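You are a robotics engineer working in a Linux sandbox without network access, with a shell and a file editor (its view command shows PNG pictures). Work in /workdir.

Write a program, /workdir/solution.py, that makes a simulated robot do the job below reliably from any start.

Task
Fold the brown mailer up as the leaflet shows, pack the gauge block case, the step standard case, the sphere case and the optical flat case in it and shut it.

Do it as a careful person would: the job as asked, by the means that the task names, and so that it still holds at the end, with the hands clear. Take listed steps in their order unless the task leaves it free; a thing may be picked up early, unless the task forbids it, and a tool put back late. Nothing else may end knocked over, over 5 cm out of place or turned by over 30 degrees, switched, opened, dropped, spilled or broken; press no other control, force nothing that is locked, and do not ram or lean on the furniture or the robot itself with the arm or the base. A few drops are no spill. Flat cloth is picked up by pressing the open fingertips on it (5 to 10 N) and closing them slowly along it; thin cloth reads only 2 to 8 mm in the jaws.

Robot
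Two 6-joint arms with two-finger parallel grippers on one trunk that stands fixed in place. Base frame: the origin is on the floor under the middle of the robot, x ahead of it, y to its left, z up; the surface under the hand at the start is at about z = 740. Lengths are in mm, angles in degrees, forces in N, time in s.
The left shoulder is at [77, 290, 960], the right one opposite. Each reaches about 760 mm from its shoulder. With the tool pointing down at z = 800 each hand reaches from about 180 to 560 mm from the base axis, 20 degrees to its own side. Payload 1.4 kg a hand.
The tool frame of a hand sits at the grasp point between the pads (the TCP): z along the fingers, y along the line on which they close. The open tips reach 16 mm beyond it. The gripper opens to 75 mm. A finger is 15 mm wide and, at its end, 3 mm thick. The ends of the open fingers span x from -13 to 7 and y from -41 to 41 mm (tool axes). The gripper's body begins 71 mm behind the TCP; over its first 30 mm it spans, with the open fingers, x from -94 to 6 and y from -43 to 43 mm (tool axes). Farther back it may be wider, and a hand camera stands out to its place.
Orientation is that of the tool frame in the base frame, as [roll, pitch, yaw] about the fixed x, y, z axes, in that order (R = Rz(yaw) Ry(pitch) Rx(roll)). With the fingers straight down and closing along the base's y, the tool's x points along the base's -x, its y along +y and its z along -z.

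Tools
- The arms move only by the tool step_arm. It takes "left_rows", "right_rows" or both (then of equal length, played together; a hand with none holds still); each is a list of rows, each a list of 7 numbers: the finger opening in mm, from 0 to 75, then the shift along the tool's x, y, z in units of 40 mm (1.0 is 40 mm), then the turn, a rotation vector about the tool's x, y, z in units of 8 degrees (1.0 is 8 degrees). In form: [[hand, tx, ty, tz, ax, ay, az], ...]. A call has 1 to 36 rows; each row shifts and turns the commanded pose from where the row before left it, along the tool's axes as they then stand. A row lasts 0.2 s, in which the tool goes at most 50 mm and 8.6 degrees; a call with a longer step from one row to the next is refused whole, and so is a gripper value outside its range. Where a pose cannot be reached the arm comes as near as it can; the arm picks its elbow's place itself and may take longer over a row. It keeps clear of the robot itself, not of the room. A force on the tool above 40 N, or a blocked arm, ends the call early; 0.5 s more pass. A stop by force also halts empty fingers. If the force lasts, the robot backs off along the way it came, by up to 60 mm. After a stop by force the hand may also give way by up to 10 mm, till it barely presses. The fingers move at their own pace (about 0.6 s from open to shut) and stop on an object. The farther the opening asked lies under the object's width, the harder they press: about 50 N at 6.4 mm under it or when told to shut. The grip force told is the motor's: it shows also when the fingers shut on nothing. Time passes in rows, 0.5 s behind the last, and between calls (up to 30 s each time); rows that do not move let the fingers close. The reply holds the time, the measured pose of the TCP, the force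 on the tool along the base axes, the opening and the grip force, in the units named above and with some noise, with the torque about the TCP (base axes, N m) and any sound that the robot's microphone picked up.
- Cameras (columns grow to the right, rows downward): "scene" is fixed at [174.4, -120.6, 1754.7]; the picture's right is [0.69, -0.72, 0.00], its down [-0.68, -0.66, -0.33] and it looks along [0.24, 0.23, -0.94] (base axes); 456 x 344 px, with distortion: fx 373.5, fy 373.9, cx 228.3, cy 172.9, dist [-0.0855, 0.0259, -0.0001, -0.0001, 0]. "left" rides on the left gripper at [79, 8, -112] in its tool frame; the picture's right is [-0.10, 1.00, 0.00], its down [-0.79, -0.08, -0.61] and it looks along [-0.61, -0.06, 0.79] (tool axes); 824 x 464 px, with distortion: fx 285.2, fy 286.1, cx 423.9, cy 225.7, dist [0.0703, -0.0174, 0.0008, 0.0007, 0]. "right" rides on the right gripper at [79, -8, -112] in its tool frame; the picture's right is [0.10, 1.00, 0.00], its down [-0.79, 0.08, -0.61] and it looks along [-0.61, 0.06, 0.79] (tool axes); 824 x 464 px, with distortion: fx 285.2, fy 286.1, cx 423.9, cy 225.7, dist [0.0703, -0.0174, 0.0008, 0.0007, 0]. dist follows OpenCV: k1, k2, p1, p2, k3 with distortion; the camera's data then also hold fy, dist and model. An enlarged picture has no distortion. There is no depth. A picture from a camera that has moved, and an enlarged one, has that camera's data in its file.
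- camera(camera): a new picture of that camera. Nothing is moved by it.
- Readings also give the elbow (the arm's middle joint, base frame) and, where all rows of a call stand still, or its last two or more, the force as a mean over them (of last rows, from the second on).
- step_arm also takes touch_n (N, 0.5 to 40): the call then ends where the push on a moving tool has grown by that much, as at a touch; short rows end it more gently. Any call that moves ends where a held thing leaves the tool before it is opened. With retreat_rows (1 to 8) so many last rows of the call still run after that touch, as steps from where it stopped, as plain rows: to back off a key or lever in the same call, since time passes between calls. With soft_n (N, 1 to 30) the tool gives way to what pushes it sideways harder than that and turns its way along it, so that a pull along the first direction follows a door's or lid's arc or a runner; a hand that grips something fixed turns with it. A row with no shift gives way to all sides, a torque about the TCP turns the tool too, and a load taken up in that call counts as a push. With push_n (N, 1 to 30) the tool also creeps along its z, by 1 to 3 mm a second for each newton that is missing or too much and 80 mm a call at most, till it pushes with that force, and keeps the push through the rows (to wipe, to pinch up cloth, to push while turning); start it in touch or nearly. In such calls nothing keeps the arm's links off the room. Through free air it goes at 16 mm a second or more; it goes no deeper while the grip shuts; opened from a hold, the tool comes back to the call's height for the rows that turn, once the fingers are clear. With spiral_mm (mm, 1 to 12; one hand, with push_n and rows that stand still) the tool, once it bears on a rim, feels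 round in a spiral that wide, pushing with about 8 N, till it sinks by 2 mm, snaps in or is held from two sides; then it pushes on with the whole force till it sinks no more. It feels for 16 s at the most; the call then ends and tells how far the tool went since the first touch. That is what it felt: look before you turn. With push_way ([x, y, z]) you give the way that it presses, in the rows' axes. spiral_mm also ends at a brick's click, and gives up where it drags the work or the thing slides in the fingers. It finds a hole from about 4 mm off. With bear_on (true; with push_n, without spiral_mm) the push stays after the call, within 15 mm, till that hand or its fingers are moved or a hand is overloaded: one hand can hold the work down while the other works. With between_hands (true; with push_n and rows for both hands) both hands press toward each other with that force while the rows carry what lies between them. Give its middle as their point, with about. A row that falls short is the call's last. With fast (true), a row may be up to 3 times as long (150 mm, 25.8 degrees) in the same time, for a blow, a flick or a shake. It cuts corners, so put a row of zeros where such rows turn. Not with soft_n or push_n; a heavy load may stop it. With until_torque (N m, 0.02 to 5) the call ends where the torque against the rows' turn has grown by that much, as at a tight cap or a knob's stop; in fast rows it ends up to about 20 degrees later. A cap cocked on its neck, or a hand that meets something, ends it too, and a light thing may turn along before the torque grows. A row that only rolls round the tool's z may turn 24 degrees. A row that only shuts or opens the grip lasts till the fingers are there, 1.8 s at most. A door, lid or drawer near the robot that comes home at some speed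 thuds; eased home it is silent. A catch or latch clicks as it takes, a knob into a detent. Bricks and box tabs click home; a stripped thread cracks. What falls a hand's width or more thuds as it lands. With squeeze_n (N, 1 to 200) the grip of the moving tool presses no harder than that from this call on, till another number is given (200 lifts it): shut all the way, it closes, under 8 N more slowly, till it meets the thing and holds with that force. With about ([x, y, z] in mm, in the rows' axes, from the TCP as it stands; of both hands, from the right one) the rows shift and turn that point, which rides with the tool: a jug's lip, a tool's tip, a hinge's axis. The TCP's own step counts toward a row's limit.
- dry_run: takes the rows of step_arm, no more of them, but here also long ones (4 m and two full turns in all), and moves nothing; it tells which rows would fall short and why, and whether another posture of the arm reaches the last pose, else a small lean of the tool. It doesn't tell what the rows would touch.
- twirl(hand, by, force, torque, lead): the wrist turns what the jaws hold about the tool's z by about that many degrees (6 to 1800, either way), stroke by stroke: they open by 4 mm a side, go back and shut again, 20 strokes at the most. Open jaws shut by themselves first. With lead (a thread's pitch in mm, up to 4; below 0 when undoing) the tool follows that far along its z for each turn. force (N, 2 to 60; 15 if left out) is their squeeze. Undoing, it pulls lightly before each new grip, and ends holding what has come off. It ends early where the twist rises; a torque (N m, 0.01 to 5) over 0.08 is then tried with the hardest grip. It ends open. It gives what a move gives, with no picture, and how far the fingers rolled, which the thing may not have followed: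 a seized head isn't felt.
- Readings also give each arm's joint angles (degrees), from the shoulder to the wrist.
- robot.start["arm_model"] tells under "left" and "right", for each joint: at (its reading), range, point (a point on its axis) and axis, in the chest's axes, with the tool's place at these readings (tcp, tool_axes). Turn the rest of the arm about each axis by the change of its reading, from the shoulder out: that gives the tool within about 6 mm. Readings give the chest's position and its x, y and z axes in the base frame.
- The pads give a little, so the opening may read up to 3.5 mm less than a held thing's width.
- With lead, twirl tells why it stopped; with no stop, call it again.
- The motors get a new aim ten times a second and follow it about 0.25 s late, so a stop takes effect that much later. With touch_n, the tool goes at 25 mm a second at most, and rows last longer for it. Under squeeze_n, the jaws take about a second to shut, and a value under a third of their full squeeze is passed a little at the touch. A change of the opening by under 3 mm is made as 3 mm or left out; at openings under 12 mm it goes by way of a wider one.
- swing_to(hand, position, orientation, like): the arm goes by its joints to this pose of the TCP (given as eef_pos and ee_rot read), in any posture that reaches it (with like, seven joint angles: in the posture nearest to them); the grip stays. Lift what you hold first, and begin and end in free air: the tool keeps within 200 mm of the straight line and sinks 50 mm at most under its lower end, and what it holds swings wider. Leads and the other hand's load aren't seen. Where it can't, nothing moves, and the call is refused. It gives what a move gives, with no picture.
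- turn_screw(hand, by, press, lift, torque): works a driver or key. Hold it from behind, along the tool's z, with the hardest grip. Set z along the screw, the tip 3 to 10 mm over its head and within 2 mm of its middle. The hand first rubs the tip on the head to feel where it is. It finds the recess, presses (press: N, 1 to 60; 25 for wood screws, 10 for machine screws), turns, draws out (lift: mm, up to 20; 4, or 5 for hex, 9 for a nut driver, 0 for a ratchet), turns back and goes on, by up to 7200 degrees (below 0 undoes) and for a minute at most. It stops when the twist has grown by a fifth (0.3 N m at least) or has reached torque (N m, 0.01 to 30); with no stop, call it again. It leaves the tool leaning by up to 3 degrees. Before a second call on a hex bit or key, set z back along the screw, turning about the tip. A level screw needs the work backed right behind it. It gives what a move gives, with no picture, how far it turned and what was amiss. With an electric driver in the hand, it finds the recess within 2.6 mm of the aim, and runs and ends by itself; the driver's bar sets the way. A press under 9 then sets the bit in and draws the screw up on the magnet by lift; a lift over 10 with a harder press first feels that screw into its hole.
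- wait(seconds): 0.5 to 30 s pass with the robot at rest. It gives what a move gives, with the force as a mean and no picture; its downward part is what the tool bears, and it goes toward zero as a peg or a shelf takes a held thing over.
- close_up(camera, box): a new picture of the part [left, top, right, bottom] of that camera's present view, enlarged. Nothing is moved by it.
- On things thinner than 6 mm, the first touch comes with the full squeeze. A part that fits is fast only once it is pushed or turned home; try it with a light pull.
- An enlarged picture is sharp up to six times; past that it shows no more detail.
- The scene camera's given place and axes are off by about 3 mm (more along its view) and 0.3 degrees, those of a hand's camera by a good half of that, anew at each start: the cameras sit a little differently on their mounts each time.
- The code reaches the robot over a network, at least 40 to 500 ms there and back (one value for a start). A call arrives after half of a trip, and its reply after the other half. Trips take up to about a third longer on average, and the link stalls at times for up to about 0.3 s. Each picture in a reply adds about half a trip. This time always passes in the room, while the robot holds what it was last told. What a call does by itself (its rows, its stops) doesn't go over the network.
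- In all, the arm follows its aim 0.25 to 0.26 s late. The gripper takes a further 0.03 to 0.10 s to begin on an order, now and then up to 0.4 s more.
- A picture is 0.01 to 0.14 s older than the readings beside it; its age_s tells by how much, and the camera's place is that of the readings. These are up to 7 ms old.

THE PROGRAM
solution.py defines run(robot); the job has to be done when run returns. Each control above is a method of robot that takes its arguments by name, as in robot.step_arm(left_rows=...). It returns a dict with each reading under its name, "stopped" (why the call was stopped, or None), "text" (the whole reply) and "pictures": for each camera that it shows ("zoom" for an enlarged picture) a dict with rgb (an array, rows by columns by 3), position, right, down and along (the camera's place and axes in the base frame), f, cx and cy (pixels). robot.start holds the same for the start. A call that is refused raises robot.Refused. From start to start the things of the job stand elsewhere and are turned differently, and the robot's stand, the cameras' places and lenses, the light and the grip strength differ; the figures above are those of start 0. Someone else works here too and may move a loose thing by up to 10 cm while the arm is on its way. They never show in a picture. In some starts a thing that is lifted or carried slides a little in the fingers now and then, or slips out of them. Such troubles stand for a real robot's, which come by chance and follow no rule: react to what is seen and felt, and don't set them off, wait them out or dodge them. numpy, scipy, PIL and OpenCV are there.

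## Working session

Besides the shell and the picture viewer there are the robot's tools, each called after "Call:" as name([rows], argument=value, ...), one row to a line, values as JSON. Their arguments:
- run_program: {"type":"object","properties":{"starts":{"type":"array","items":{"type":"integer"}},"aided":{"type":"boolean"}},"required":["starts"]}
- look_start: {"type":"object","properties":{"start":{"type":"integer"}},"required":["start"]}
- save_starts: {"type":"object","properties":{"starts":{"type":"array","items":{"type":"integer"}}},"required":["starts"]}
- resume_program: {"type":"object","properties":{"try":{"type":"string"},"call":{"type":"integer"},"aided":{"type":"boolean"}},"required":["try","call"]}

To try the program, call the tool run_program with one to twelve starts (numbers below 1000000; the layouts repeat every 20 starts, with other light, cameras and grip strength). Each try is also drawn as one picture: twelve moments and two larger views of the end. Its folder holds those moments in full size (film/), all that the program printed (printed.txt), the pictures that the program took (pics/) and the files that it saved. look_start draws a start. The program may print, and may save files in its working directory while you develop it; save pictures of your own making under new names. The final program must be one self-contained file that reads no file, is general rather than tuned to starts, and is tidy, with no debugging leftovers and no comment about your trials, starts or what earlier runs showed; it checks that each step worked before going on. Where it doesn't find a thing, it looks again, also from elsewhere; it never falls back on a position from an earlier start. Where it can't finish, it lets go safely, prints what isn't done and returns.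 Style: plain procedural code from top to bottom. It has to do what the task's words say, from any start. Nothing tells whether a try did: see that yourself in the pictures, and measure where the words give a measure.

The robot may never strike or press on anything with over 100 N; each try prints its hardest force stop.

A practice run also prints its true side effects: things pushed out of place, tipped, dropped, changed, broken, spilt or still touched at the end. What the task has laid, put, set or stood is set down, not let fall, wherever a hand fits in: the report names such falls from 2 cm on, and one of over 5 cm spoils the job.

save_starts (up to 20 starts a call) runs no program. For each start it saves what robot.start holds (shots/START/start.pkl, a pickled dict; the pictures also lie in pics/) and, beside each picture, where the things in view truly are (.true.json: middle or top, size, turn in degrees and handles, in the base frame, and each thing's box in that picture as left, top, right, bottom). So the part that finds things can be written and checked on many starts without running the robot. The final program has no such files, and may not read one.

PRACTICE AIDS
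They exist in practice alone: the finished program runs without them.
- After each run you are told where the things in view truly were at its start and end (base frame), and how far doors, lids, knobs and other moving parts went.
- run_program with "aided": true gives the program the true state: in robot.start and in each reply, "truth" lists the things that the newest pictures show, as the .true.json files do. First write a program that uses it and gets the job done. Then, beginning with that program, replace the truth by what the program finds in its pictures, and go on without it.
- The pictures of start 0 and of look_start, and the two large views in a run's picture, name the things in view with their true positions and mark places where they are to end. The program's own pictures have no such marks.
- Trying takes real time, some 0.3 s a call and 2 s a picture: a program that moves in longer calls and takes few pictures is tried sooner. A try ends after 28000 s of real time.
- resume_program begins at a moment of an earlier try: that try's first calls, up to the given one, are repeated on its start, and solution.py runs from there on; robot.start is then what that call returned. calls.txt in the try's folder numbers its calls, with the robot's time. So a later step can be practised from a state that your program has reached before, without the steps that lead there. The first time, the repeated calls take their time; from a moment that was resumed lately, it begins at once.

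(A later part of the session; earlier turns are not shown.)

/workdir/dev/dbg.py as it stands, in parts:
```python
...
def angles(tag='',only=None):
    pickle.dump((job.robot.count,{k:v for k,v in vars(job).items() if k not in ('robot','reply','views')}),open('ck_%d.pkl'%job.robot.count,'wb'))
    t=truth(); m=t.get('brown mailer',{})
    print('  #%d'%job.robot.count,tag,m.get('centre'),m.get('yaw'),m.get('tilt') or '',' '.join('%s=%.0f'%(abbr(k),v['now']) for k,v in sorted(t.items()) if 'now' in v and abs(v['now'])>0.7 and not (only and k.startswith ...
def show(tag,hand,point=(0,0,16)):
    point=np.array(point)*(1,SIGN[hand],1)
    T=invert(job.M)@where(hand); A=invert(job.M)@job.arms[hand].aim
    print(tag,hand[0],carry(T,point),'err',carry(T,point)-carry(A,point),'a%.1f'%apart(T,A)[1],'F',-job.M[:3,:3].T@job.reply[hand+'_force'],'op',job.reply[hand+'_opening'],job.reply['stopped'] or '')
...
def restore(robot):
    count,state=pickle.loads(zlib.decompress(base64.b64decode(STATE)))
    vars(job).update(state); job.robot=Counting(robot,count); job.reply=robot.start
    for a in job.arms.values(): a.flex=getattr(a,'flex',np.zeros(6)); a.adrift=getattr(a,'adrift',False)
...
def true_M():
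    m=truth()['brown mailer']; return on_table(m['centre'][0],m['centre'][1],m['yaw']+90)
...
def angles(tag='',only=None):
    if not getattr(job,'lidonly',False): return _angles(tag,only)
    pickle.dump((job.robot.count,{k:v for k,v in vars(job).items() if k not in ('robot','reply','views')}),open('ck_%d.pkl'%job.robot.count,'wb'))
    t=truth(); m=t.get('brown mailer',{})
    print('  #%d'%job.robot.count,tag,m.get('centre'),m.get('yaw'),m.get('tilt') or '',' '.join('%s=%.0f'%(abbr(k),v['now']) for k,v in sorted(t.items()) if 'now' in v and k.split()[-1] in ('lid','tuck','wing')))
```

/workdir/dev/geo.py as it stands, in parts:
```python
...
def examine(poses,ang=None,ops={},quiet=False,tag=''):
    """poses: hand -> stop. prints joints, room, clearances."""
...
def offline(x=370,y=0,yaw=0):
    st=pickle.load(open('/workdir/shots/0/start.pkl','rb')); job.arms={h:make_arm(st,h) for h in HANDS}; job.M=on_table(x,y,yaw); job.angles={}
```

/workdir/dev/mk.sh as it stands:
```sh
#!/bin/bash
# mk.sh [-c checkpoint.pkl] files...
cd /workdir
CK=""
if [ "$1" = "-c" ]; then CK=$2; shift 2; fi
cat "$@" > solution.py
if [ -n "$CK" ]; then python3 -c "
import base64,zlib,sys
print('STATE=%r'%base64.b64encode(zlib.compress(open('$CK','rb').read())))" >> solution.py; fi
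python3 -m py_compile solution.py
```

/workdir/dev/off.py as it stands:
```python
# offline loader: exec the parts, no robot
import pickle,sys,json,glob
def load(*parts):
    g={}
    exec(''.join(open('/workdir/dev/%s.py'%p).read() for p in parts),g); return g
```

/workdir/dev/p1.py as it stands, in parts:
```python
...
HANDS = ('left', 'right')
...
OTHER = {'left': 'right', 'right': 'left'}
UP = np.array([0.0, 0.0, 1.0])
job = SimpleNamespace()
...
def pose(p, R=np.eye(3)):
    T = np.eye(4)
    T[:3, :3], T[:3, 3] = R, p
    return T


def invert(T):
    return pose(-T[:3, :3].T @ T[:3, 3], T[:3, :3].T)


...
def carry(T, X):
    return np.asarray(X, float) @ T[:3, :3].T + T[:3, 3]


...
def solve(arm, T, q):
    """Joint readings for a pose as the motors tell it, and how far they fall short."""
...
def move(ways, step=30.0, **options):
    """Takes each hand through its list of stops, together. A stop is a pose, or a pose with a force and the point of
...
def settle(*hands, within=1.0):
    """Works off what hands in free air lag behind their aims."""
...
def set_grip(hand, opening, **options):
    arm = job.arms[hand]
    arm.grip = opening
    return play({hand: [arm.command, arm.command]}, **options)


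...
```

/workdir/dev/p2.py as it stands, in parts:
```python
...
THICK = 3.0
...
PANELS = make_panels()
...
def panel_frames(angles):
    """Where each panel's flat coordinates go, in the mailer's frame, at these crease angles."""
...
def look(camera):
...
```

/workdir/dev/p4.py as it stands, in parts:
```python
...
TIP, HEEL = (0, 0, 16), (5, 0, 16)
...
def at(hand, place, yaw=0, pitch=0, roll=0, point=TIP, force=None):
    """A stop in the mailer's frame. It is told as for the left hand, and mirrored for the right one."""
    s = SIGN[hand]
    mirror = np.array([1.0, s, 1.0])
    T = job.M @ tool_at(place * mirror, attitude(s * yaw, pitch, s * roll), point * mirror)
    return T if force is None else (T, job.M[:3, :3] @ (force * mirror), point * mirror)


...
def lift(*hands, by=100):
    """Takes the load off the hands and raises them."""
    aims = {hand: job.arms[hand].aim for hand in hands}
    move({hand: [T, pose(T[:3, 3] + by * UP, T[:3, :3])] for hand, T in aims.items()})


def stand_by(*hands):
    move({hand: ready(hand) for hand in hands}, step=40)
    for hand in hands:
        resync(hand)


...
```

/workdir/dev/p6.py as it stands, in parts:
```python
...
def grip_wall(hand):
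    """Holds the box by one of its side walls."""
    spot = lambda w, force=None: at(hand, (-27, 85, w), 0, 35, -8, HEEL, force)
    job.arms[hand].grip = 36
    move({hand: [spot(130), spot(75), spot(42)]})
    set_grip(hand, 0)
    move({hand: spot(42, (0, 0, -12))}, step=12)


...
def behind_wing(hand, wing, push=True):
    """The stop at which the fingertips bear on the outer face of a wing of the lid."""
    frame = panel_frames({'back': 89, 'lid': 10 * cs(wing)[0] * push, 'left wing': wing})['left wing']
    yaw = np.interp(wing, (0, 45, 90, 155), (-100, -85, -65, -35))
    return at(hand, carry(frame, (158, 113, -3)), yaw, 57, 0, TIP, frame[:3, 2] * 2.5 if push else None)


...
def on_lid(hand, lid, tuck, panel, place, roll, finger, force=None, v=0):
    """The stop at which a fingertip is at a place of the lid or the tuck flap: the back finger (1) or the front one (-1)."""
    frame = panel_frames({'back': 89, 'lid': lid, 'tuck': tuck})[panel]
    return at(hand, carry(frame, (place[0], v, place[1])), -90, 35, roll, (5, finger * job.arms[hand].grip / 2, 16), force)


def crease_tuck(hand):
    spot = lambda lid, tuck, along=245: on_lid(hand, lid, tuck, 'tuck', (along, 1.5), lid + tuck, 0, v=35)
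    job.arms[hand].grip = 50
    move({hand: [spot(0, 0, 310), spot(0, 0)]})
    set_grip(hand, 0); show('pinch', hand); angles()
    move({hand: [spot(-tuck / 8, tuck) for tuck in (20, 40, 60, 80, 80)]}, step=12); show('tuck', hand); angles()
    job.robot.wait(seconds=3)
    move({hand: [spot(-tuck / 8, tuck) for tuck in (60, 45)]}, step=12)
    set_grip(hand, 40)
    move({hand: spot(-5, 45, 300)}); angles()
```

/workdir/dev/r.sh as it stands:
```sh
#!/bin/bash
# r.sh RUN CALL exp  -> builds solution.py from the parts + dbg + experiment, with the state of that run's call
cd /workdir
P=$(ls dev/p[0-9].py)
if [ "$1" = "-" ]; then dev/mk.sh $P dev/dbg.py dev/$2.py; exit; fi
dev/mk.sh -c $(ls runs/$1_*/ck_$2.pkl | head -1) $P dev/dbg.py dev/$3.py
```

Call:
resume_program(try="058_start0", call=310, aided=true)

```text
start 0: the program ran to its end; ended at 797 s after 41 calls; force stops 0; side effects: none; picture: runs/059_start0/film.png
truly, at the start (base frame, mm): brown mailer middle [403.0, 18.0, 741.0], turned -92.0 degrees; gauge block case middle [297.0, 298.0, 750.0], turned -86.0 degrees; brown mailer inside top [407.0, 18.0, 743.0], turned -92.0 degrees; step standard case middle [411.0, 315.0, 749.0], turned 153.0 degrees; sphere case middle [566.0, -237.0, 752.0], turned 96.0 degrees; optical flat case middle [372.0, -298.0, 749.0], turned -82.0 degrees; brown mailer right front ear middle [317.0, -87.0, 741.0], turned to -0.0 degrees (shut 90.0, open 0.0); brown mailer right wall top middle [397.0, -132.0, 741.0], turned to 0.0 degrees (shut 90.0, open 0.0); brown mailer right inner wall middle [395.0, -163.0, 741.0], turned to 0.0 degrees (shut 90.0, open 0.0); brown mailer right outer wall middle [398.0, -99.0, 741.0], turned to -0.0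 degrees (shut 90.0, open 0.0); brown mailer left front ear middle [326.0, 130.0, 741.0], turned to -0.0 degrees (shut 90.0, open 0.0); brown mailer front wall middle [321.0, 22.0, 741.0], turned to 0.0 degrees (shut 90.0, open 0.0); brown mailer left outer wall middle [408.0, 136.0, 741.0], turned to -0.0 degrees (shut 90.0, open 0.0); brown mailer left wall top middle [410.0, 168.0, 741.0], turned to 0.0 degrees (shut 90.0, open 0.0); brown mailer left inner wall middle [411.0, 200.0, 741.0], turned to 0.0 degrees (shut 90.0, open 0.0); brown mailer right back ear middle [480.0, -94.0, 741.0], turned to 0.0 degrees (shut 90.0, open 0.0)
truly, at the end (base frame, mm): brown mailer middle [395.0, -12.0, 741.0], turned -92.0 degrees; gauge block case middle [297.0, 298.0, 750.0], turned -86.0 degrees; brown mailer inside top [399.0, -12.0, 743.0], turned -92.0 degrees; step standard case middle [411.0, 315.0, 749.0], turned 153.0 degrees; sphere case middle [566.0, -237.0, 752.0], turned 96.0 degrees; optical flat case middle [372.0, -298.0, 749.0], turned -82.0 degrees; brown mailer left lid wing middle [455.0, 84.0, 853.0], turned to -0.4 degrees (shut 90.0, open 0.0); brown mailer left wall top middle [398.0, 73.0, 800.0], turned to 88.0 degrees (shut 90.0, open 0.0); brown mailer right lid wing middle [427.0, -97.0, 853.0], turned to 71.9 degrees (shut 90.0, open 0.0); brown mailer right wall top middle [391.0, -97.0, 800.0], turned to 85.5 degrees (shut 90.0, open 0.0); brown mailer left outer wall middle [399.0, 77.0, 771.0], turned to 89.6 degrees (shut 90.0, open 0.0); brown mailer left inner wall middle [398.0, 70.0, 771.0], turned to 92.4 degrees (shut 90.0, open 0.0); brown mailer right outer wall middle [391.0, -100.0, 771.0], turned to 89.6 degrees (shut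 90.0, open 0.0); brown mailer right inner wall middle [391.0, -93.0, 772.0], turned to 94.5 degrees (shut 90.0, open 0.0); brown mailer left back ear middle [429.0, 72.0, 769.0], turned to 89.5 degrees (shut 90.0, open 0.0); brown mailer right back ear middle [422.0, -98.0, 769.0], turned to 89.5 degrees (shut 90.0, open 0.0)
truly, parts that move: brown mailer right front ear turns from 90 (shut) to 0 (open) degrees: -0 at the start, -0 to 89.5 on the way, 89.5 at the end; brown mailer right wall top turns from 90 (shut) to 0 (open) degrees: 0 at the start, 0 to 85.6 on the way, 85.5 at the end; brown mailer right inner wall turns from 90 (shut) to 0 (open) degrees: 0 at the start, 0 to 95.6 on the way, 94.5 at the end; brown mailer right outer wall turns from 90 (shut) to 0 (open) degrees: -0 at the start, -0 to 89.6 on the way, 89.6 at the end; brown mailer left front ear turns from 90 (shut) to 0 (open) degrees: -0 at the start, -0 to 89.8 on the way, 89.5 at the end; brown mailer front wall turns from 90 (shut) to 0 (open) degrees: 0 at the start, 0 to 89.5 on the way, 89.5 at the end; brown mailer left outer wall turns from 90 (shut) to 0 (open) degrees: -0 at the start, -0 to 90.4 on the way, 89.6 at the end; brown mailer left wall top turns from 90 (shut) to 0 (open) degrees: 0 at the start, 0 to 99.1 on the way, 88 at the end
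hold r [ -55.1 -107.3   16. ] err [-32.2 -21.9 -28.8] a8.2 F [-0.  -0.4 -3.6] op 9.0 
wing l [ 14.5  97.5 102.5] err [-13.5  -8.2  -0.3] a3.0 F [-1.1  0.2  0.5] op 0.0 
  #316  [366.0, -26.0, 744.0] -89.0 1 Lwin=1 Rwin=1
wing l [ 16.6  71.3 112.8] err [ -3.2 -10.2   6.7] a2.3 F [ 0.1 -0.2  0. ] op 0.0 
  #317  [366.0, -26.0, 744.0] -89.0 1 Lwin=1 lid=-0
wing l [ 43.1  42.8 113.5] err [ 2.  -5.3  5. ] a1.2 F [ 1.3 -0.8  1. ] op 0.0 
  #318  [374.0, -31.0, 743.0] -94.0 1 Lwin=-0 lid=-7
  #327 wing [396.0, -11.0, 741.0] -93.0  Lwin=-0 lid=-1 Rwin=1
hold l [-22.4  84.7  44.2] err [ 0.5 -0.7 -0.7] a0.8 F [ -0.4   1.3 -11.6] op 8.8 
wing r [  23.7 -105.2  102.5] err [-4.3  0.5 -0.3] a0.9 F [-5.5  0.8  2. ] op 0.0 
  #332  [393.0, -18.0, 754.0] -94.0 8 Lwin=-0 Rwin=32
wing r [ 11.8 -79.9 103.7] err [-8.   1.6 -2.4] a1.5 F [-1.8  2.   0.7] op 0.0 
  #333  [394.0, -17.0, 754.0] -94.0 8 Lwin=-0 Rwin=73
wing r [ 31.9 -46.7 103.1] err [-9.2  1.4 -5.4] a1.9 F [2.5 1.  0.7] op 0.0 
  #334  [397.0, -17.0, 755.0] -92.0 9 lid=-9 Rwin=122
  #338 wing [398.0, -17.0, 754.0] -92.0 8 Lwin=-0 lid=-2 Rwin=72
pinch r [ 55.4 -30.3 198.2] err [-1.9  0.6  2.8] a0.7 F [-0.5  1.  -0.5] op 2.4 
  #340  [397.0, -17.0, 753.0] -92.0 8 Lwin=-0 lid=-1 Rwin=72 tuck=1
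tuck r [ 47.2 -31.6 184.6] err [ 1.5 -0.7 11.4] a2.2 F [ 1.8  1.9 -3. ] op 7.5 
  #341  [397.0, -16.0, 753.0] -92.0 8 Lwin=-0 lid=-1 Rwin=72 tuck=67
  #345  [396.0, -16.0, 752.0] -93.0 7 Lwin=-0 lid=-0 Rwin=72 tuck=36
  #351 tuck [395.0, -12.0, 741.0] -92.0  Lwin=-0 Rwin=72 tuck=36
```

```bash
cd /workdir; python3 - <<'E'
import re
s=open('dev/p6.py').read()
s=s.replace("0, 35, -8, HEEL, force)","0, 35, 0, HEEL, force)")
s=s.replace("    set_grip(hand, 0)\n    move({hand: spot(42, (0, 0, -12))}","    set_grip(hand, 0, squeeze_n=200)\n    move({hand: spot(42, (0, 0, -12))}")
s=s.replace("frame[:3, 2] * 2.5 if push","frame[:3, 2] * (2.5 + wing / 70) if push")
s=s.replace("-90, 35, roll, (5, finger","-90, 45, roll, (5, finger").replace("0, v=35)","0, v=40)")
s=s.replace("(20, 40, 60, 80, 80)","(20, 40, 60, 90, 90)").replace("-tuck / 8","-tuck / 12")
open('dev/p6.py','w').write(s)
E
cat > /tmp/g.py <<'E'
import sys; sys.path.insert(0,'/workdir/dev')
from off import *
globals().update(load('p1','p2','p4','p6','dbg','geo'))
offline(398,0,0)
box={'back':89,'front':89}
for s in ('left','right'):
    box.update({s+' front ear':90,s+' back ear':90,s+' outer':90,s+' top':84,s+' inner':96})
def ex(a,ang,ops,tag):
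    r=examine(a,ang,ops,quiet=True)
    print(tag,'room %.0f x %.0f'%(r['left']['room'],r['left']['minx']),r['left']['card'],{k:v for k,v in r['right']['card'].items() if k.split()[-1] in ('lid','tuck','wing')},'hands %.0f cmd %.0f'%(min(999,r['hands']),min(999,r['cmd'])))
H=at('right',(-27,85,42),0,35,0,HEEL,(0,0,-12))
box.update({'left wing':88,'right wing':88})
job.arms['left'].grip=0
for lid,tuck in ((0,0),(-2,30),(-5,60),(-8,90)):
    T=on_lid('left',lid,tuck,'tuck',(245,1.5),lid+tuck,0,v=40)
    ex({'left':T,'right':H},{**box,'lid':lid,'tuck':tuck},{'right':9},str((lid,tuck)))
H=at('right',(-15,85,61),0,25,-32,HEEL,(0,0,-18))
job.arms['left'].grip=42
for v in (0,-25):
  for lid,tuck,roll in ((0,30,-20),(5,70,-20),(15,100,-15),(35,110,5),(55,112,25),(64,108,32),(71,103,40)):
    T=on_lid('left',lid,tuck,'tuck',(249.5,0),roll,-1,v=v)
    ex({'left':T,'right':H},{**box,'lid':lid,'tuck':tuck},{'left':42},str((lid,tuck)))
    f=invert(panel_frames({'back':89,'lid':lid})['lid'])@invert(job.M)@T
    print('     back tip in lid frame',carry(f,(6,21,16)))
E
python3 /tmp/g.py; dev/r.sh 058 310 e28
```

```text
(0, 0) room 36 x 407 {'tuck': -1} {'right wing': 2} hands 86 cmd 113
(-2, 30) room 56 x 337 {'tuck': -1} {'right wing': 3} hands 40 cmd 68
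(-5, 60) room 35 x 272 {'tuck': -1} {'right wing': 6} hands 34 cmd 41
(-8, 90) room 2 x 243 {'tuck': -1} {'tuck': 12, 'right wing': 9} hands 51 cmd 40
(0, 30) room -19 x 432 {'tuck': 6} {} hands 97 cmd 137
     back tip in lid frame [231.5   0.7 -22.8]
(5, 70) room 17 x 406 {} {} hands 89 cmd 130
     back tip in lid frame [211.5   0.7  -6.1]
(15, 100) room 35 x 384 {'lid': 12} {} hands 83 cmd 132
     back tip in lid frame [191.3   0.7  -2.1]
(35, 110) room 53 x 335 {} {'right wing': 8} hands 78 cmd 123
     back tip in lid frame [185.6   0.7  -3.4]
(55, 112) room 43 x 275 {} {'right wing': 7} hands 79 cmd 119
     back tip in lid frame [184.5   0.7  -3.7]
(64, 108) room 36 x 251 {} {'right wing': 8} hands 77 cmd 122
     back tip in lid frame [185.5   0.7  -2.3]
(71, 103) room 29 x 226 {'front': 11, 'lid': 12} {'lid': 11, 'right wing': 8} hands 77 cmd 130
     back tip in lid frame [188.9   0.7  -2. ]
(0, 30) room -7 x 432 {'tuck': 6} {} hands 73 cmd 115
     back tip in lid frame [231.5 -24.3 -22.8]
(5, 70) room 18 x 406 {} {} hands 65 cmd 106
     back tip in lid frame [211.5 -24.3  -6.1]
(15, 100) room 36 x 384 {'lid': 12} {} hands 59 cmd 107
     back tip in lid frame [191.3 -24.3  -2.1]
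(35, 110) room 54 x 335 {} {'right wing': 8} hands 55 cmd 99
     back tip in lid frame [185.6 -24.3  -3.4]
(55, 112) room 47 x 275 {} {'right wing': 7} hands 55 cmd 95
     back tip in lid frame [184.5 -24.3  -3.7]
(64, 108) room 40 x 251 {} {'right wing': 8} hands 53 cmd 99
     back tip in lid frame [185.5 -24.3  -2.3]
(71, 103) room 34 x 226 {'front': 11, 'lid': 12} {'lid': 11, 'right wing': 8} hands 53 cmd 107
     back tip in lid frame [188.9 -24.3  -2. ]
```

Call:
resume_program(try="058_start0", call=310, aided=true)

```text
start 0: the program ran to its end; ended at 794 s after 41 calls; force stops 0; side effects: none; picture: runs/060_start0/film.png
truly, at the start (base frame, mm): brown mailer middle [403.0, 18.0, 741.0], turned -92.0 degrees; gauge block case middle [297.0, 298.0, 750.0], turned -86.0 degrees; brown mailer inside top [407.0, 18.0, 743.0], turned -92.0 degrees; step standard case middle [411.0, 315.0, 749.0], turned 153.0 degrees; sphere case middle [566.0, -237.0, 752.0], turned 96.0 degrees; optical flat case middle [372.0, -298.0, 749.0], turned -82.0 degrees; brown mailer right front ear middle [317.0, -87.0, 741.0], turned to -0.0 degrees (shut 90.0, open 0.0); brown mailer right wall top middle [397.0, -132.0, 741.0], turned to 0.0 degrees (shut 90.0, open 0.0); brown mailer right inner wall middle [395.0, -163.0, 741.0], turned to 0.0 degrees (shut 90.0, open 0.0); brown mailer right outer wall middle [398.0, -99.0, 741.0], turned to -0.0 degrees (shut 90.0, open 0.0); brown mailer left front ear middle [326.0, 130.0, 741.0], turned to -0.0 degrees (shut 90.0, open 0.0); brown mailer front wall middle [321.0, 22.0, 741.0], turned to 0.0 degrees (shut 90.0, open 0.0); brown mailer left outer wall middle [408.0, 136.0, 741.0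], turned to -0.0 degrees (shut 90.0, open 0.0); brown mailer left wall top middle [410.0, 168.0, 741.0], turned to 0.0 degrees (shut 90.0, open 0.0); brown mailer left inner wall middle [411.0, 200.0, 741.0], turned to 0.0 degrees (shut 90.0, open 0.0); brown mailer right back ear middle [480.0, -94.0, 741.0], turned to 0.0 degrees (shut 90.0, open 0.0)
truly, at the end (base frame, mm): brown mailer middle [397.0, -3.0, 741.0], turned -89.0 degrees; gauge block case middle [297.0, 298.0, 750.0], turned -86.0 degrees; brown mailer inside top [401.0, -3.0, 743.0], turned -89.0 degrees; step standard case middle [411.0, 315.0, 749.0], turned 153.0 degrees; sphere case middle [566.0, -237.0, 752.0], turned 96.0 degrees; brown mailer left wall top middle [395.0, 82.0, 800.0], turned to 81.5 degrees (shut 90.0, open 0.0); brown mailer left lid wing middle [431.0, 71.0, 853.0], turned to 99.4 degrees (shut 90.0, open 0.0); brown mailer right wall top middle [398.0, -89.0, 800.0], turned to 84.7 degrees (shut 90.0, open 0.0); brown mailer right lid wing middle [433.0, -76.0, 853.0], turned to 99.8 degrees (shut 90.0, open 0.0); brown mailer left outer wall middle [395.0, 85.0, 771.0], turned to 89.6 degrees (shut 90.0, open 0.0); brown mailer left inner wall middle [396.0, 78.0, 772.0], turned to 97.8 degrees (shut 90.0, open 0.0); brown mailer right outer wall middle [398.0, -92.0, 771.0], turned to 89.6 degrees (shut 90.0, open 0.0); brown mailer right inner wall middle [398.0, -85.0, 772.0], turned to 95.3 degrees (shut 90.0, open 0.0); brown mailer left back ear middle [426.0, 82.0, 769.0], turned to 89.5 degrees (shut 90.0, open 0.0); brown mailer right back ear middle [429.0, -88.0, 769.0], turned to 89.5 degrees (shut 90.0, open 0.0); brown mailer tuck flap middle [438.0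, -3.0, 923.0], turned to 44.7 degrees (shut 90.0, open 0.0)
truly, parts that move: brown mailer right front ear turns from 90 (shut) to 0 (open) degrees: -0 at the start, -0 to -0 on the way, -0 at the end; brown mailer right wall top turns from 90 (shut) to 0 (open) degrees: 0 at the start, 0 to 84.9 on the way, 84.7 at the end; brown mailer right inner wall turns from 90 (shut) to 0 (open) degrees: 0 at the start, 0 to 96.3 on the way, 95.3 at the end; brown mailer right outer wall turns from 90 (shut) to 0 (open) degrees: -0 at the start, -0 to 90.4 on the way, 89.6 at the end; brown mailer left front ear turns from 90 (shut) to 0 (open) degrees: -0 at the start, -0 to -0 on the way, -0 at the end; brown mailer front wall turns from 90 (shut) to 0 (open) degrees: 0 at the start, 0 to 89.6 on the way, 89.6 at the end; brown mailer left outer wall turns from 90 (shut) to 0 (open) degrees: -0 at the start, -0 to 90.4 on the way, 89.6 at the end; brown mailer left wall top turns from 90 (shut) to 0 (open) degrees: 0 at the start, 0 to 81.6 on the way, 81.5 at the end
hold r [-23.3 -85.5  46. ] err [-0.4 -0.5  1.1] a0.7 F [  0.3   0.6 -13.5] op 8.8 
wing l [ 29.2 105.7 101.8] err [ 1.2  0.1 -1. ] a0.9 F [-4.4 -1.7  0.9] op 0.0 
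  #316  [397.0, -2.0, 742.0] -88.0 1 Lwin=33 lid=9 Rwin=0
wing l [ 15.9  74.1 110. ] err [-3.9 -7.4  3.8] a1.7 F [-0.8 -1.5 -0.6] op 0.0 
  #317  [398.0, -3.0, 743.0] -88.0 1 Lwin=100 lid=0 Rwin=0 tuck=1
wing l [ 51.7  40.8 123.2] err [10.6 -7.3 14.7] a3.4 F [ 0.9 -0.6  0.3] op 0.0 
  #318  [399.0, -3.0, 742.0] -89.0  Lwin=165 lid=-6 Rwin=0 tuck=1
  #327 wing [399.0, -3.0, 741.0] -89.0  Lwin=100 lid=-1 Rwin=1 tuck=1
hold l [-22.9  83.4  43.3] err [ 0.  -1.6 -1.5] a0.3 F [ 0.9  0.2 -9.8] op 8.8 
wing r [  25.4 -104.1  104.8] err [-2.6  1.6  2. ] a0.5 F [-3.3  1.7  0.9] op 0.0 
  #332  [397.0, -6.0, 742.0] -90.0  Lwin=100 lid=0 Rwin=52
wing r [ 12.6 -72.4 111.6] err [-7.2  9.1  5.5] a2.6 F [0.  2.5 0.2] op 0.0 
  #333  [397.0, -6.0, 742.0] -90.0  Lwin=100 lid=0 Rwin=106 tuck=1
wing r [ 49.9 -41.6 124.9] err [ 8.8  6.5 16.4] a3.9 F [1.3 0.8 0.1] op 0.0 
  #334  [398.0, -5.0, 742.0] -89.0  Lwin=100 lid=-7 Rwin=166 tuck=1
  #338 wing [398.0, -5.0, 741.0] -89.0  Lwin=100 lid=-1 Rwin=100
pinch r [ 54.1 -37.1 198.2] err [-3.3 -0.7  2.2] a0.3 F [ 0.5 -0.6  0.8] op 2.2 
  #340  [398.0, -5.0, 741.0] -89.0  Lwin=100 lid=-1 Rwin=100 tuck=2
tuck r [ 33.6 -35.8 163.5] err [-5.2  0.7 -4.1] a1.5 F [ 1.9  1.3 -0.3] op 2.2 
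  #341  [399.0, -5.0, 741.0] -89.0  Lwin=99 lid=-4 Rwin=100 tuck=86
  #345  [399.0, -5.0, 741.0] -89.0  Lwin=99 lid=-1 Rwin=100 tuck=45
  #351 tuck [397.0, -3.0, 741.0] -89.0  Lwin=99 lid=-1 Rwin=100 tuck=45
```

```bash
cd /workdir
cat >> dev/p6.py <<'E'


def on_tuck(hand, lid, tuck, roll, push=True):
    """The stop at which the front fingertip bears on the tuck flap, with the force that bends both it and the lid."""
    frames = panel_frames({'back': 89, 'lid': lid, 'tuck': tuck})
    place = carry(frames['tuck'], (249.5, 0, 0))
    levers = [place - carry(frames[name], (*PANELS[name][1], THICK / 2)) for name in ('lid', 'tuck')]
    moments = 140 * np.clip(lid / 24, 0, 1), 120 * np.clip((tuck - 45) / 45, 0, 1)
    back, up = np.linalg.solve([(-w, u) for u, _, w in levers], moments)
    return on_lid(hand, lid, tuck, 'tuck', (249.5, 0), roll, -1, np.array([back, 0, up]) * push, -20)


def shut_lid(hand):
    other, arm = OTHER[hand], job.arms[hand]
    def go(*stops, step=8, **options):
        move({hand: list(stops)}, step=step, **options); show('', hand, (5, -arm.grip / 2, 16)); angles()
    job.arms[other].grip = 0
    spot = lambda w, force=None: at(other, (-20, 85, w), 0, 25, -32, HEEL, force)
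    move({other: [spot(130), spot(80), spot(68)]}); settle(other)
    move({other: [spot(61.5, (0, 0, -f)) for f in (0, 2)]}, step=3)
    move({other: spot(61.5, (0, 0, -16))}, step=12); show('holder', other, HEEL)
    arm.grip = 55
    first = on_tuck(hand, 0, 25, 0, False)[0]
    go(pose(first[:3, 3] + 50 * UP, first[:3, :3]), first, step=30)
    go(*[on_tuck(hand, *s) for s in ((5, 70, -5), (15, 100, -5))])
    arm.grip = 48
    go(*[on_tuck(hand, *s) for s in ((35, 112, 8), (50, 114, 22))])
    settle(hand); show('settled', hand, (5, -arm.grip / 2, 16)); angles()
    arm.grip = 43
    go(*[on_tuck(hand, *s) for s in ((62, 112, 32), (70, 106, 39))])
    top = lambda lid, roll, force: on_lid(hand, lid, 0, 'lid', (189, 0), roll, 1, np.array([0, 0, -force]), -20)
    go(top(72, 35, 2), top(74, 0, 2.5))
    go(top(90, 0, 3))
    go(top(90, 0, 8))
    job.robot.wait(seconds=10); angles()
    go(top(90, 0, 0), top(80, 0, 0), top(50, 0, 0))
E
cat > dev/e29.py <<'E'
def run(robot):
    restore(robot); job.M=true_M()
    shut_lid('left')
    lift(*HANDS); stand_by(*HANDS); look('scene'); angles('end')
E
dev/r.sh 060 351 e29
```

```text
(no output)
```

Call:
resume_program(try="060_start0", call=351, aided=true)

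```text
start 0: the program ran to its end; ended at 844 s after 21 calls; force stops 0; side effects: none; picture: runs/061_start0/film.png
truly, at the start (base frame, mm): brown mailer middle [403.0, 18.0, 741.0], turned -92.0 degrees; gauge block case middle [297.0, 298.0, 750.0], turned -86.0 degrees; brown mailer inside top [407.0, 18.0, 743.0], turned -92.0 degrees; step standard case middle [411.0, 315.0, 749.0], turned 153.0 degrees; sphere case middle [566.0, -237.0, 752.0], turned 96.0 degrees; optical flat case middle [372.0, -298.0, 749.0], turned -82.0 degrees; brown mailer right front ear middle [317.0, -87.0, 741.0], turned to -0.0 degrees (shut 90.0, open 0.0); brown mailer right wall top middle [397.0, -132.0, 741.0], turned to 0.0 degrees (shut 90.0, open 0.0); brown mailer right inner wall middle [395.0, -163.0, 741.0], turned to 0.0 degrees (shut 90.0, open 0.0); brown mailer right outer wall middle [398.0, -99.0, 741.0], turned to -0.0 degrees (shut 90.0, open 0.0); brown mailer left front ear middle [326.0, 130.0, 741.0], turned to -0.0 degrees (shut 90.0, open 0.0); brown mailer front wall middle [321.0, 22.0, 741.0], turned to 0.0 degrees (shut 90.0, open 0.0); brown mailer left outer wall middle [408.0, 136.0, 741.0], turned to -0.0 degrees (shut 90.0, open 0.0); brown mailer left wall top middle [410.0, 168.0, 741.0], turned to 0.0 degrees (shut 90.0, open 0.0); brown mailer left inner wall middle [411.0, 200.0, 741.0], turned to 0.0 degrees (shut 90.0, open 0.0); brown mailer right back ear middle [480.0, -94.0, 741.0], turned to 0.0 degrees (shut 90.0, open 0.0)
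truly, at the end (base frame, mm): brown mailer middle [393.0, -1.0, 741.0], turned -86.0 degrees; gauge block case middle [297.0, 298.0, 750.0], turned -86.0 degrees; brown mailer inside top [397.0, 0.0, 743.0], turned -86.0 degrees; sphere case middle [566.0, -237.0, 752.0], turned 96.0 degrees; brown mailer left wall top middle [387.0, 84.0, 800.0], turned to 81.5 degrees (shut 90.0, open 0.0); brown mailer left lid wing middle [385.0, 73.0, 813.0], turned to 99.3 degrees (shut 90.0, open 0.0); brown mailer right wall top middle [398.0, -86.0, 800.0], turned to 84.7 degrees (shut 90.0, open 0.0); brown mailer right lid wing middle [395.0, -74.0, 813.0], turned to 99.7 degrees (shut 90.0, open 0.0); brown mailer left outer wall middle [387.0, 88.0, 771.0], turned to 89.6 degrees (shut 90.0, open 0.0); brown mailer left inner wall middle [387.0, 81.0, 772.0], turned to 97.7 degrees (shut 90.0, open 0.0); brown mailer right outer wall middle [399.0, -89.0, 771.0], turned to 89.5 degrees (shut 90.0, open 0.0); brown mailer right inner wall middle [398.0, -82.0, 772.0], turned to 94.5 degrees (shut 90.0, open 0.0); brown mailer right back ear middle [428.0, -84.0, 769.0], turned to 89.5 degrees (shut 90.0, open 0.0); brown mailer tuck flap middle [335.0, -5.0, 857.0], turned to 40.8 degrees (shut 90.0, open 0.0); brown mailer lid middle [403.0, 0.0, 830.0], turned to 53.8 degrees (shut 90.0, open 0.0); brown mailer front wall middle [339.0, -4.0, 770.0], turned to 90.7 degrees (shut 90.0, open 0.0)
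truly, parts that move: brown mailer right front ear turns from 90 (shut) to 0 (open) degrees: -0 at the start, -0 to -0 on the way, -0 at the end; brown mailer right wall top turns from 90 (shut) to 0 (open) degrees: 0 at the start, 0 to 84.9 on the way, 84.7 at the end; brown mailer right inner wall turns from 90 (shut) to 0 (open) degrees: 0 at the start, 0 to 96.3 on the way, 94.5 at the end; brown mailer right outer wall turns from 90 (shut) to 0 (open) degrees: -0 at the start, -0 to 90.4 on the way, 89.5 at the end; brown mailer left front ear turns from 90 (shut) to 0 (open) degrees: -0 at the start, -0 to -0 on the way, -0 at the end; brown mailer front wall turns from 90 (shut) to 0 (open) degrees: 0 at the start, 0 to 91.3 on the way, 90.7 at the end; brown mailer left outer wall turns from 90 (shut) to 0 (open) degrees: -0 at the start, -0 to 90.4 on the way, 89.6 at the end; brown mailer left wall top turns from 90 (shut) to 0 (open) degrees: 0 at the start, 0 to 81.6 on the way, 81.5 at the end
holder r [-20.1 -88.5  60.7] err [-0.1 -3.5 -0.8] a0.6 F [  0.8  -1.1 -15.9] op 0.0 
 l [ 46.  -22.6 191.8] err [ 1.2 -2.6 -2.9] a0.3 F [-2.6  1.3 -0.6] op 54.8 
  #358  [397.0, -3.0, 742.0] -89.0 1 Lwin=99 lid=-1 Rwin=100 tuck=45
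 l [ 20.  -21.1 160.5] err [21.1 -1.1 11.6] a4.6 F [-1.4 -2.3 -7.1] op 54.8 
  #359  [397.0, -3.0, 741.0] -89.0  Lwin=99 lid=18 Rwin=100 tuck=49
 l [-12.3 -20.4 108.1] err [22.6 -0.4 11.1] a5.0 F [-0.4  0.  -2.1] op 47.5 
  #360  [397.0, -4.0, 741.0] -89.0  Lwin=99 lid=55 Rwin=100 tuck=48
settled l [-32.9 -21.4  97.3] err [ 2.  -1.4  0.4] a0.6 F [-1.1 -1.3 -0.7] op 47.5 
  #363  [392.0, -2.0, 742.0] -86.0  Lwin=99 lid=66 Rwin=100 tuck=48
 l [-38.4 -21.   73.2] err [ 8.5 -1.   9. ] a2.5 F [-1.7  0.9 -1.4] op 42.5 
  #364  [392.0, -2.0, 741.0] -86.0  Lwin=99 lid=82 Rwin=100 tuck=48
 l [-76.9 -13.9  72. ] err [-15.7   6.1 -11.4] a3.8 F [-1.4 -0.1 -1. ] op 42.7 
  #365  [392.0, -2.0, 741.0] -86.0  Lwin=99 lid=84 Rwin=100 tuck=45
 l [-78.6 -15.8  67.1] err [-13.7   4.2   4.8] a3.5 F [  2.3  -6.8 -13.9] op 42.2 
  #366  [392.0, -2.0, 741.0] -86.0  Lwin=99 lid=87 Rwin=100 tuck=32
 l [-78.4 -15.8  67.4] err [-13.4   4.2   5.1] a3.5 F [  2.1  -4.  -15.2] op 42.2 
  #367  [392.0, -2.0, 741.0] -86.0  Lwin=99 lid=87 Rwin=100 tuck=32
  #368  [392.0, -2.0, 741.0] -86.0  Lwin=99 lid=87 Rwin=100 tuck=32
 l [-61.7 -19.3 105.2] err [-16.6   0.7  -6. ] a3.6 F [ 0.6 -0.   0.3] op 42.7 
  #369  [392.0, -2.0, 741.0] -86.0  Lwin=99 lid=62 Rwin=100 tuck=40
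  #372 end [393.0, -1.0, 741.0] -86.0  Lwin=99 lid=54 Rwin=100 tuck=41
```

```bash
cd /workdir; python3 - <<'E'
s=open('dev/p6.py').read()
s=s[:s.index('def on_tuck')]
s+='''def on_tuck(hand, lid, tuck, roll, moments, along=249.5, off=0):
    """The stop at which the front fingertip bears on the tuck flap, with these moments on the lid's crease and its own."""
    frames = panel_frames({'back': 89, 'lid': lid, 'tuck': tuck})
    place = carry(frames['tuck'], (along, 0, 0))
    levers = [place - carry(frames[name], (*PANELS[name][1], THICK / 2)) for name in ('lid', 'tuck')]
    back, up = np.linalg.solve([(-w, u) for u, _, w in levers], moments)
    return on_lid(hand, lid, tuck, 'tuck', (along, -off), roll, -1, np.array([back, 0, up]), -20)


def hold_rim(hand):
    job.arms[hand].grip = 0
    spot = lambda w, force=None: at(hand, (-20, 84, w), 0, 25, -32, HEEL, force)
    move({hand: [spot(130), spot(80), spot(68)]}); settle(hand)
    move({hand: [spot(61.5, (0, 0, -f)) for f in (0, 2)]}, step=3)
    move({hand: spot(61.5, (0, 0, -16))}, step=12); show('holder', hand, HEEL)


def shut_lid(hand, most):
    arm = job.arms[hand]
    def go(*stops, step=8, **options):
        move({hand: list(stops)}, step=step, **options); show('', hand, (5, -arm.grip / 2, 16)); angles()
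    arm.grip = 0
    first = on_tuck(hand, 0, 35, 55, (0, 0), 258, 8)[0]
    go(pose(first[:3, 3] + 40 * UP, first[:3, :3]), first, step=30)
    go(*[on_tuck(hand, 0, *s, 256, 3) for s in ((50, 55, (0, 50)), (70, 55, (0, 100)), (90, 50, (0, 130)))])
    go(*[on_tuck(hand, -3, *s, 256, 3) for s in ((110, 45, (0, 140)), (most, 45, (0, 140)))])
    settle(hand); show('settled', hand, (5, -arm.grip / 2, 16)); angles()
    job.robot.wait(seconds=3)
    go(*[on_tuck(hand, 0, *s, 256, 3) for s in ((90, 40, (0, 30)), (50, 20, (0, 0)))], step=15)
    arm.grip = 55
    rest = 0.58 * most - 4
    moments = lambda lid, tuck: (140 * np.clip(lid / 24, 0, 1), 140 * np.clip((tuck - rest + 14) / (most - rest + 14), 0, 1))
    state = lambda lid, tuck, roll: on_tuck(hand, lid, tuck, roll, moments(lid, tuck))
    go(state(0, rest - 20, 0), step=15)
    go(state(0, 85, -5), state(5, 105, -10))
    arm.grip = 48
    go(state(35, 110, 8), state(50, 112, 22))
    settle(hand); show('settled', hand, (5, -arm.grip / 2, 16)); angles()
    arm.grip = 43
    go(state(62, 112, 32), state(70, 106, 39))
    top = lambda lid, roll, force: on_lid(hand, lid, 0, 'lid', (189, 0), roll, 1, np.array([0, 0, -force]), -20)
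    go(top(72, 35, 2), top(74, 0, 2.5))
    go(top(90, 0, 3))
    go(top(90, 0, 8))
    job.robot.wait(seconds=10); angles()
    go(top(90, 0, 0), top(80, 0, 0), top(50, 0, 0))
'''
open('dev/p6.py','w').write(s)
E
cat > dev/e29.py <<'E'
def run(robot):
    restore(robot); job.M=true_M()
    hold_rim('right'); angles('held')
    shut_lid('left',125)
    lift(*HANDS); stand_by(*HANDS); look('scene'); angles('end')
E
dev/r.sh 060 351 e29
```

```text
(no output)
```

Call:
resume_program(try="060_start0", call=351, aided=true)

```text
start 0: the program ran to its end; ended at 859 s after 29 calls; force stops 0; side effects: none; picture: runs/062_start0/film.png
truly, at the start (base frame, mm): brown mailer middle [403.0, 18.0, 741.0], turned -92.0 degrees; gauge block case middle [297.0, 298.0, 750.0], turned -86.0 degrees; brown mailer inside top [407.0, 18.0, 743.0], turned -92.0 degrees; step standard case middle [411.0, 315.0, 749.0], turned 153.0 degrees; sphere case middle [566.0, -237.0, 752.0], turned 96.0 degrees; optical flat case middle [372.0, -298.0, 749.0], turned -82.0 degrees; brown mailer right front ear middle [317.0, -87.0, 741.0], turned to -0.0 degrees (shut 90.0, open 0.0); brown mailer right wall top middle [397.0, -132.0, 741.0], turned to 0.0 degrees (shut 90.0, open 0.0); brown mailer right inner wall middle [395.0, -163.0, 741.0], turned to 0.0 degrees (shut 90.0, open 0.0); brown mailer right outer wall middle [398.0, -99.0, 741.0], turned to -0.0 degrees (shut 90.0, open 0.0); brown mailer left front ear middle [326.0, 130.0, 741.0], turned to -0.0 degrees (shut 90.0, open 0.0); brown mailer front wall middle [321.0, 22.0, 741.0], turned to 0.0 degrees (shut 90.0, open 0.0); brown mailer left outer wall middle [408.0, 136.0, 741.0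], turned to -0.0 degrees (shut 90.0, open 0.0); brown mailer left wall top middle [410.0, 168.0, 741.0], turned to 0.0 degrees (shut 90.0, open 0.0); brown mailer left inner wall middle [411.0, 200.0, 741.0], turned to 0.0 degrees (shut 90.0, open 0.0); brown mailer right back ear middle [480.0, -94.0, 741.0], turned to 0.0 degrees (shut 90.0, open 0.0)
truly, at the end (base frame, mm): brown mailer middle [397.0, -2.0, 741.0], turned -89.0 degrees; gauge block case middle [297.0, 298.0, 750.0], turned -86.0 degrees; sphere case middle [566.0, -237.0, 752.0], turned 96.0 degrees; brown mailer left wall top middle [395.0, 83.0, 800.0], turned to 81.6 degrees (shut 90.0, open 0.0); brown mailer right wall top middle [399.0, -87.0, 800.0], turned to 84.8 degrees (shut 90.0, open 0.0); brown mailer left outer wall middle [395.0, 87.0, 771.0], turned to 89.6 degrees (shut 90.0, open 0.0); brown mailer right outer wall middle [399.0, -90.0, 771.0], turned to 89.5 degrees (shut 90.0, open 0.0); brown mailer left inner wall middle [396.0, 80.0, 772.0], turned to 97.7 degrees (shut 90.0, open 0.0); brown mailer left lid wing middle [396.0, 72.0, 776.0], turned to 99.3 degrees (shut 90.0, open 0.0); brown mailer right inner wall middle [398.0, -83.0, 772.0], turned to 94.5 degrees (shut 90.0, open 0.0); brown mailer right lid wing middle [399.0, -75.0, 776.0], turned to 99.7 degrees (shut 90.0, open 0.0); brown mailer right back ear middle [428.0, -86.0, 769.0], turned to 89.5 degrees (shut 90.0, open 0.0); brown mailer lid middle [397.0, -2.0, 797.0], turned to 91.3 degrees (shut 90.0, open 0.0); brown mailer front wall middle [343.0, -3.0, 770.0], turned to 89.2 degrees (shut 90.0, open 0.0); brown mailer tuck flap middle [346.0, -3.0, 769.0], turned to 88.3 degrees (shut 90.0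, open 0.0); brown mailer back wall middle [450.0, -1.0, 771.0], turned to 91.2 degrees (shut 90.0, open 0.0)
truly, parts that move: brown mailer right front ear turns from 90 (shut) to 0 (open) degrees: -0 at the start, -0 to -0 on the way, -0 at the end; brown mailer right wall top turns from 90 (shut) to 0 (open) degrees: 0 at the start, 0 to 84.8 on the way, 84.8 at the end; brown mailer right inner wall turns from 90 (shut) to 0 (open) degrees: 0 at the start, 0 to 95.3 on the way, 94.5 at the end; brown mailer right outer wall turns from 90 (shut) to 0 (open) degrees: -0 at the start, -0 to 89.6 on the way, 89.5 at the end; brown mailer left front ear turns from 90 (shut) to 0 (open) degrees: -0 at the start, -0 to -0 on the way, -0 at the end; brown mailer front wall turns from 90 (shut) to 0 (open) degrees: 0 at the start, 0 to 89.6 on the way, 89.2 at the end; brown mailer left outer wall turns from 90 (shut) to 0 (open) degrees: -0 at the start, -0 to 89.6 on the way, 89.6 at the end; brown mailer left wall top turns from 90 (shut) to 0 (open) degrees: 0 at the start, 0 to 81.6 on the way, 81.6 at the end
holder r [-20.9 -87.   60.5] err [-0.9 -3.  -1. ] a1.1 F [  0.1   0.8 -17. ] op 0.0 
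  #357 held [397.0, -3.0, 742.0] -89.0  Lwin=99 lid=-1 Rwin=100 tuck=45
 l [ 40.7 -19.8 200.3] err [-0.8  0.2 -3.4] a0.4 F [ 0.4 -0.3 -0.4] op 0.0 
  #358  [397.0, -3.0, 742.0] -89.0  Lwin=99 lid=-1 Rwin=100 tuck=45
 l [ 21.8 -17.5 171.7] err [4.4 2.5 2.6] a1.4 F [ 2.  -2.3 -3. ] op 0.0 
  #359  [397.0, -3.0, 741.0] -89.0  Lwin=99 lid=4 Rwin=100 tuck=78
 l [ 35.2 -19.  159.1] err [ 9.1  1.  11.9] a2.8 F [ 2.1 -1.4 -6.1] op 0.0 
  #360  [397.0, -3.0, 741.0] -89.0  Lwin=99 lid=-2 Rwin=100 tuck=110
settled l [ 28.3 -26.8 157.6] err [ 2.2 -6.8 10.3] a2.5 F [ 1.4 -0.4 -3.4] op 0.0 
  #363  [397.0, -3.0, 741.0] -89.0  Lwin=99 lid=-0 Rwin=100 tuck=107
 l [ 22.7 -17.9 179.9] err [ -7.2   2.1 -13.4] a2.8 F [-1.2  1.4  0. ] op 0.0 
  #365  [397.0, -3.0, 741.0] -89.0  Lwin=99 lid=2 Rwin=100 tuck=66
 l [ 25.7 -17.2 175.9] err [ -7.8   2.8 -11.5] a3.1 F [-0.1  0.6 -0.6] op 55.0 
  #366  [397.0, -3.0, 741.0] -89.0  Lwin=99 lid=3 Rwin=100 tuck=66
 l [  9.8 -19.4 148.7] err [-6.2  0.6 -5.7] a2.1 F [ 2.5 -0.5 -4.2] op 55.2 
  #367  [397.0, -3.0, 741.0] -89.0  Lwin=99 lid=10 Rwin=100 tuck=113
 l [-35.5 -17.   89.3] err [ 0.5  3.  -8. ] a1.9 F [ 1.1  1.2 -2.4] op 48.4 
  #368  [397.0, -3.0, 741.0] -89.0  Lwin=99 lid=45 Rwin=100 tuck=116
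settled l [-39.3 -19.3  96.4] err [-3.2  0.7 -0.9] a0.7 F [-0.2 -0.5 -1.8] op 48.0 
  #371  [397.0, -3.0, 741.0] -89.0  Lwin=99 lid=42 Rwin=100 tuck=111
 l [-40.7 -18.4  66.4] err [6.3 1.6 2.2] a1.4 F [ 1.3 -0.1 -2.8] op 41.6 
  #372  [397.0, -3.0, 741.0] -89.0  Lwin=99 lid=61 Rwin=100 tuck=116
 l [-60.5 -19.3  79.9] err [ 0.6  0.7 -3.6] a0.7 F [ 0.4 -0.5 -2.9] op 44.0 
  #373  [397.0, -3.0, 741.0] -89.0  Lwin=99 lid=75 Rwin=100 tuck=101
 l [-64.1 -19.8  59.7] err [ 0.9  0.2 -2.6] a0.5 F [ 1.1  0.4 -1.9] op 44.2 
  #374  [397.0, -3.0, 741.0] -89.0  Lwin=99 lid=90 Rwin=100 tuck=89
 l [-63.8 -18.7  58.9] err [ 1.1  1.3 -3.4] a0.6 F [ 0.3 -1.  -8.2] op 44.2 
  #375  [397.0, -3.0, 741.0] -89.0  Lwin=99 lid=91 Rwin=100 tuck=88
  #376  [397.0, -3.0, 741.0] -89.0  Lwin=99 lid=91 Rwin=100 tuck=88
 l [-49.  -18.7 106. ] err [-3.9  1.3 -5.2] a1.6 F [ 1.7 -0.4  0.5] op 44.0 
  #377  [397.0, -3.0, 741.0] -89.0  Lwin=99 lid=91 Rwin=100 tuck=88
  #380 end [397.0, -2.0, 741.0] -89.0  Lwin=99 lid=91 Rwin=100
```

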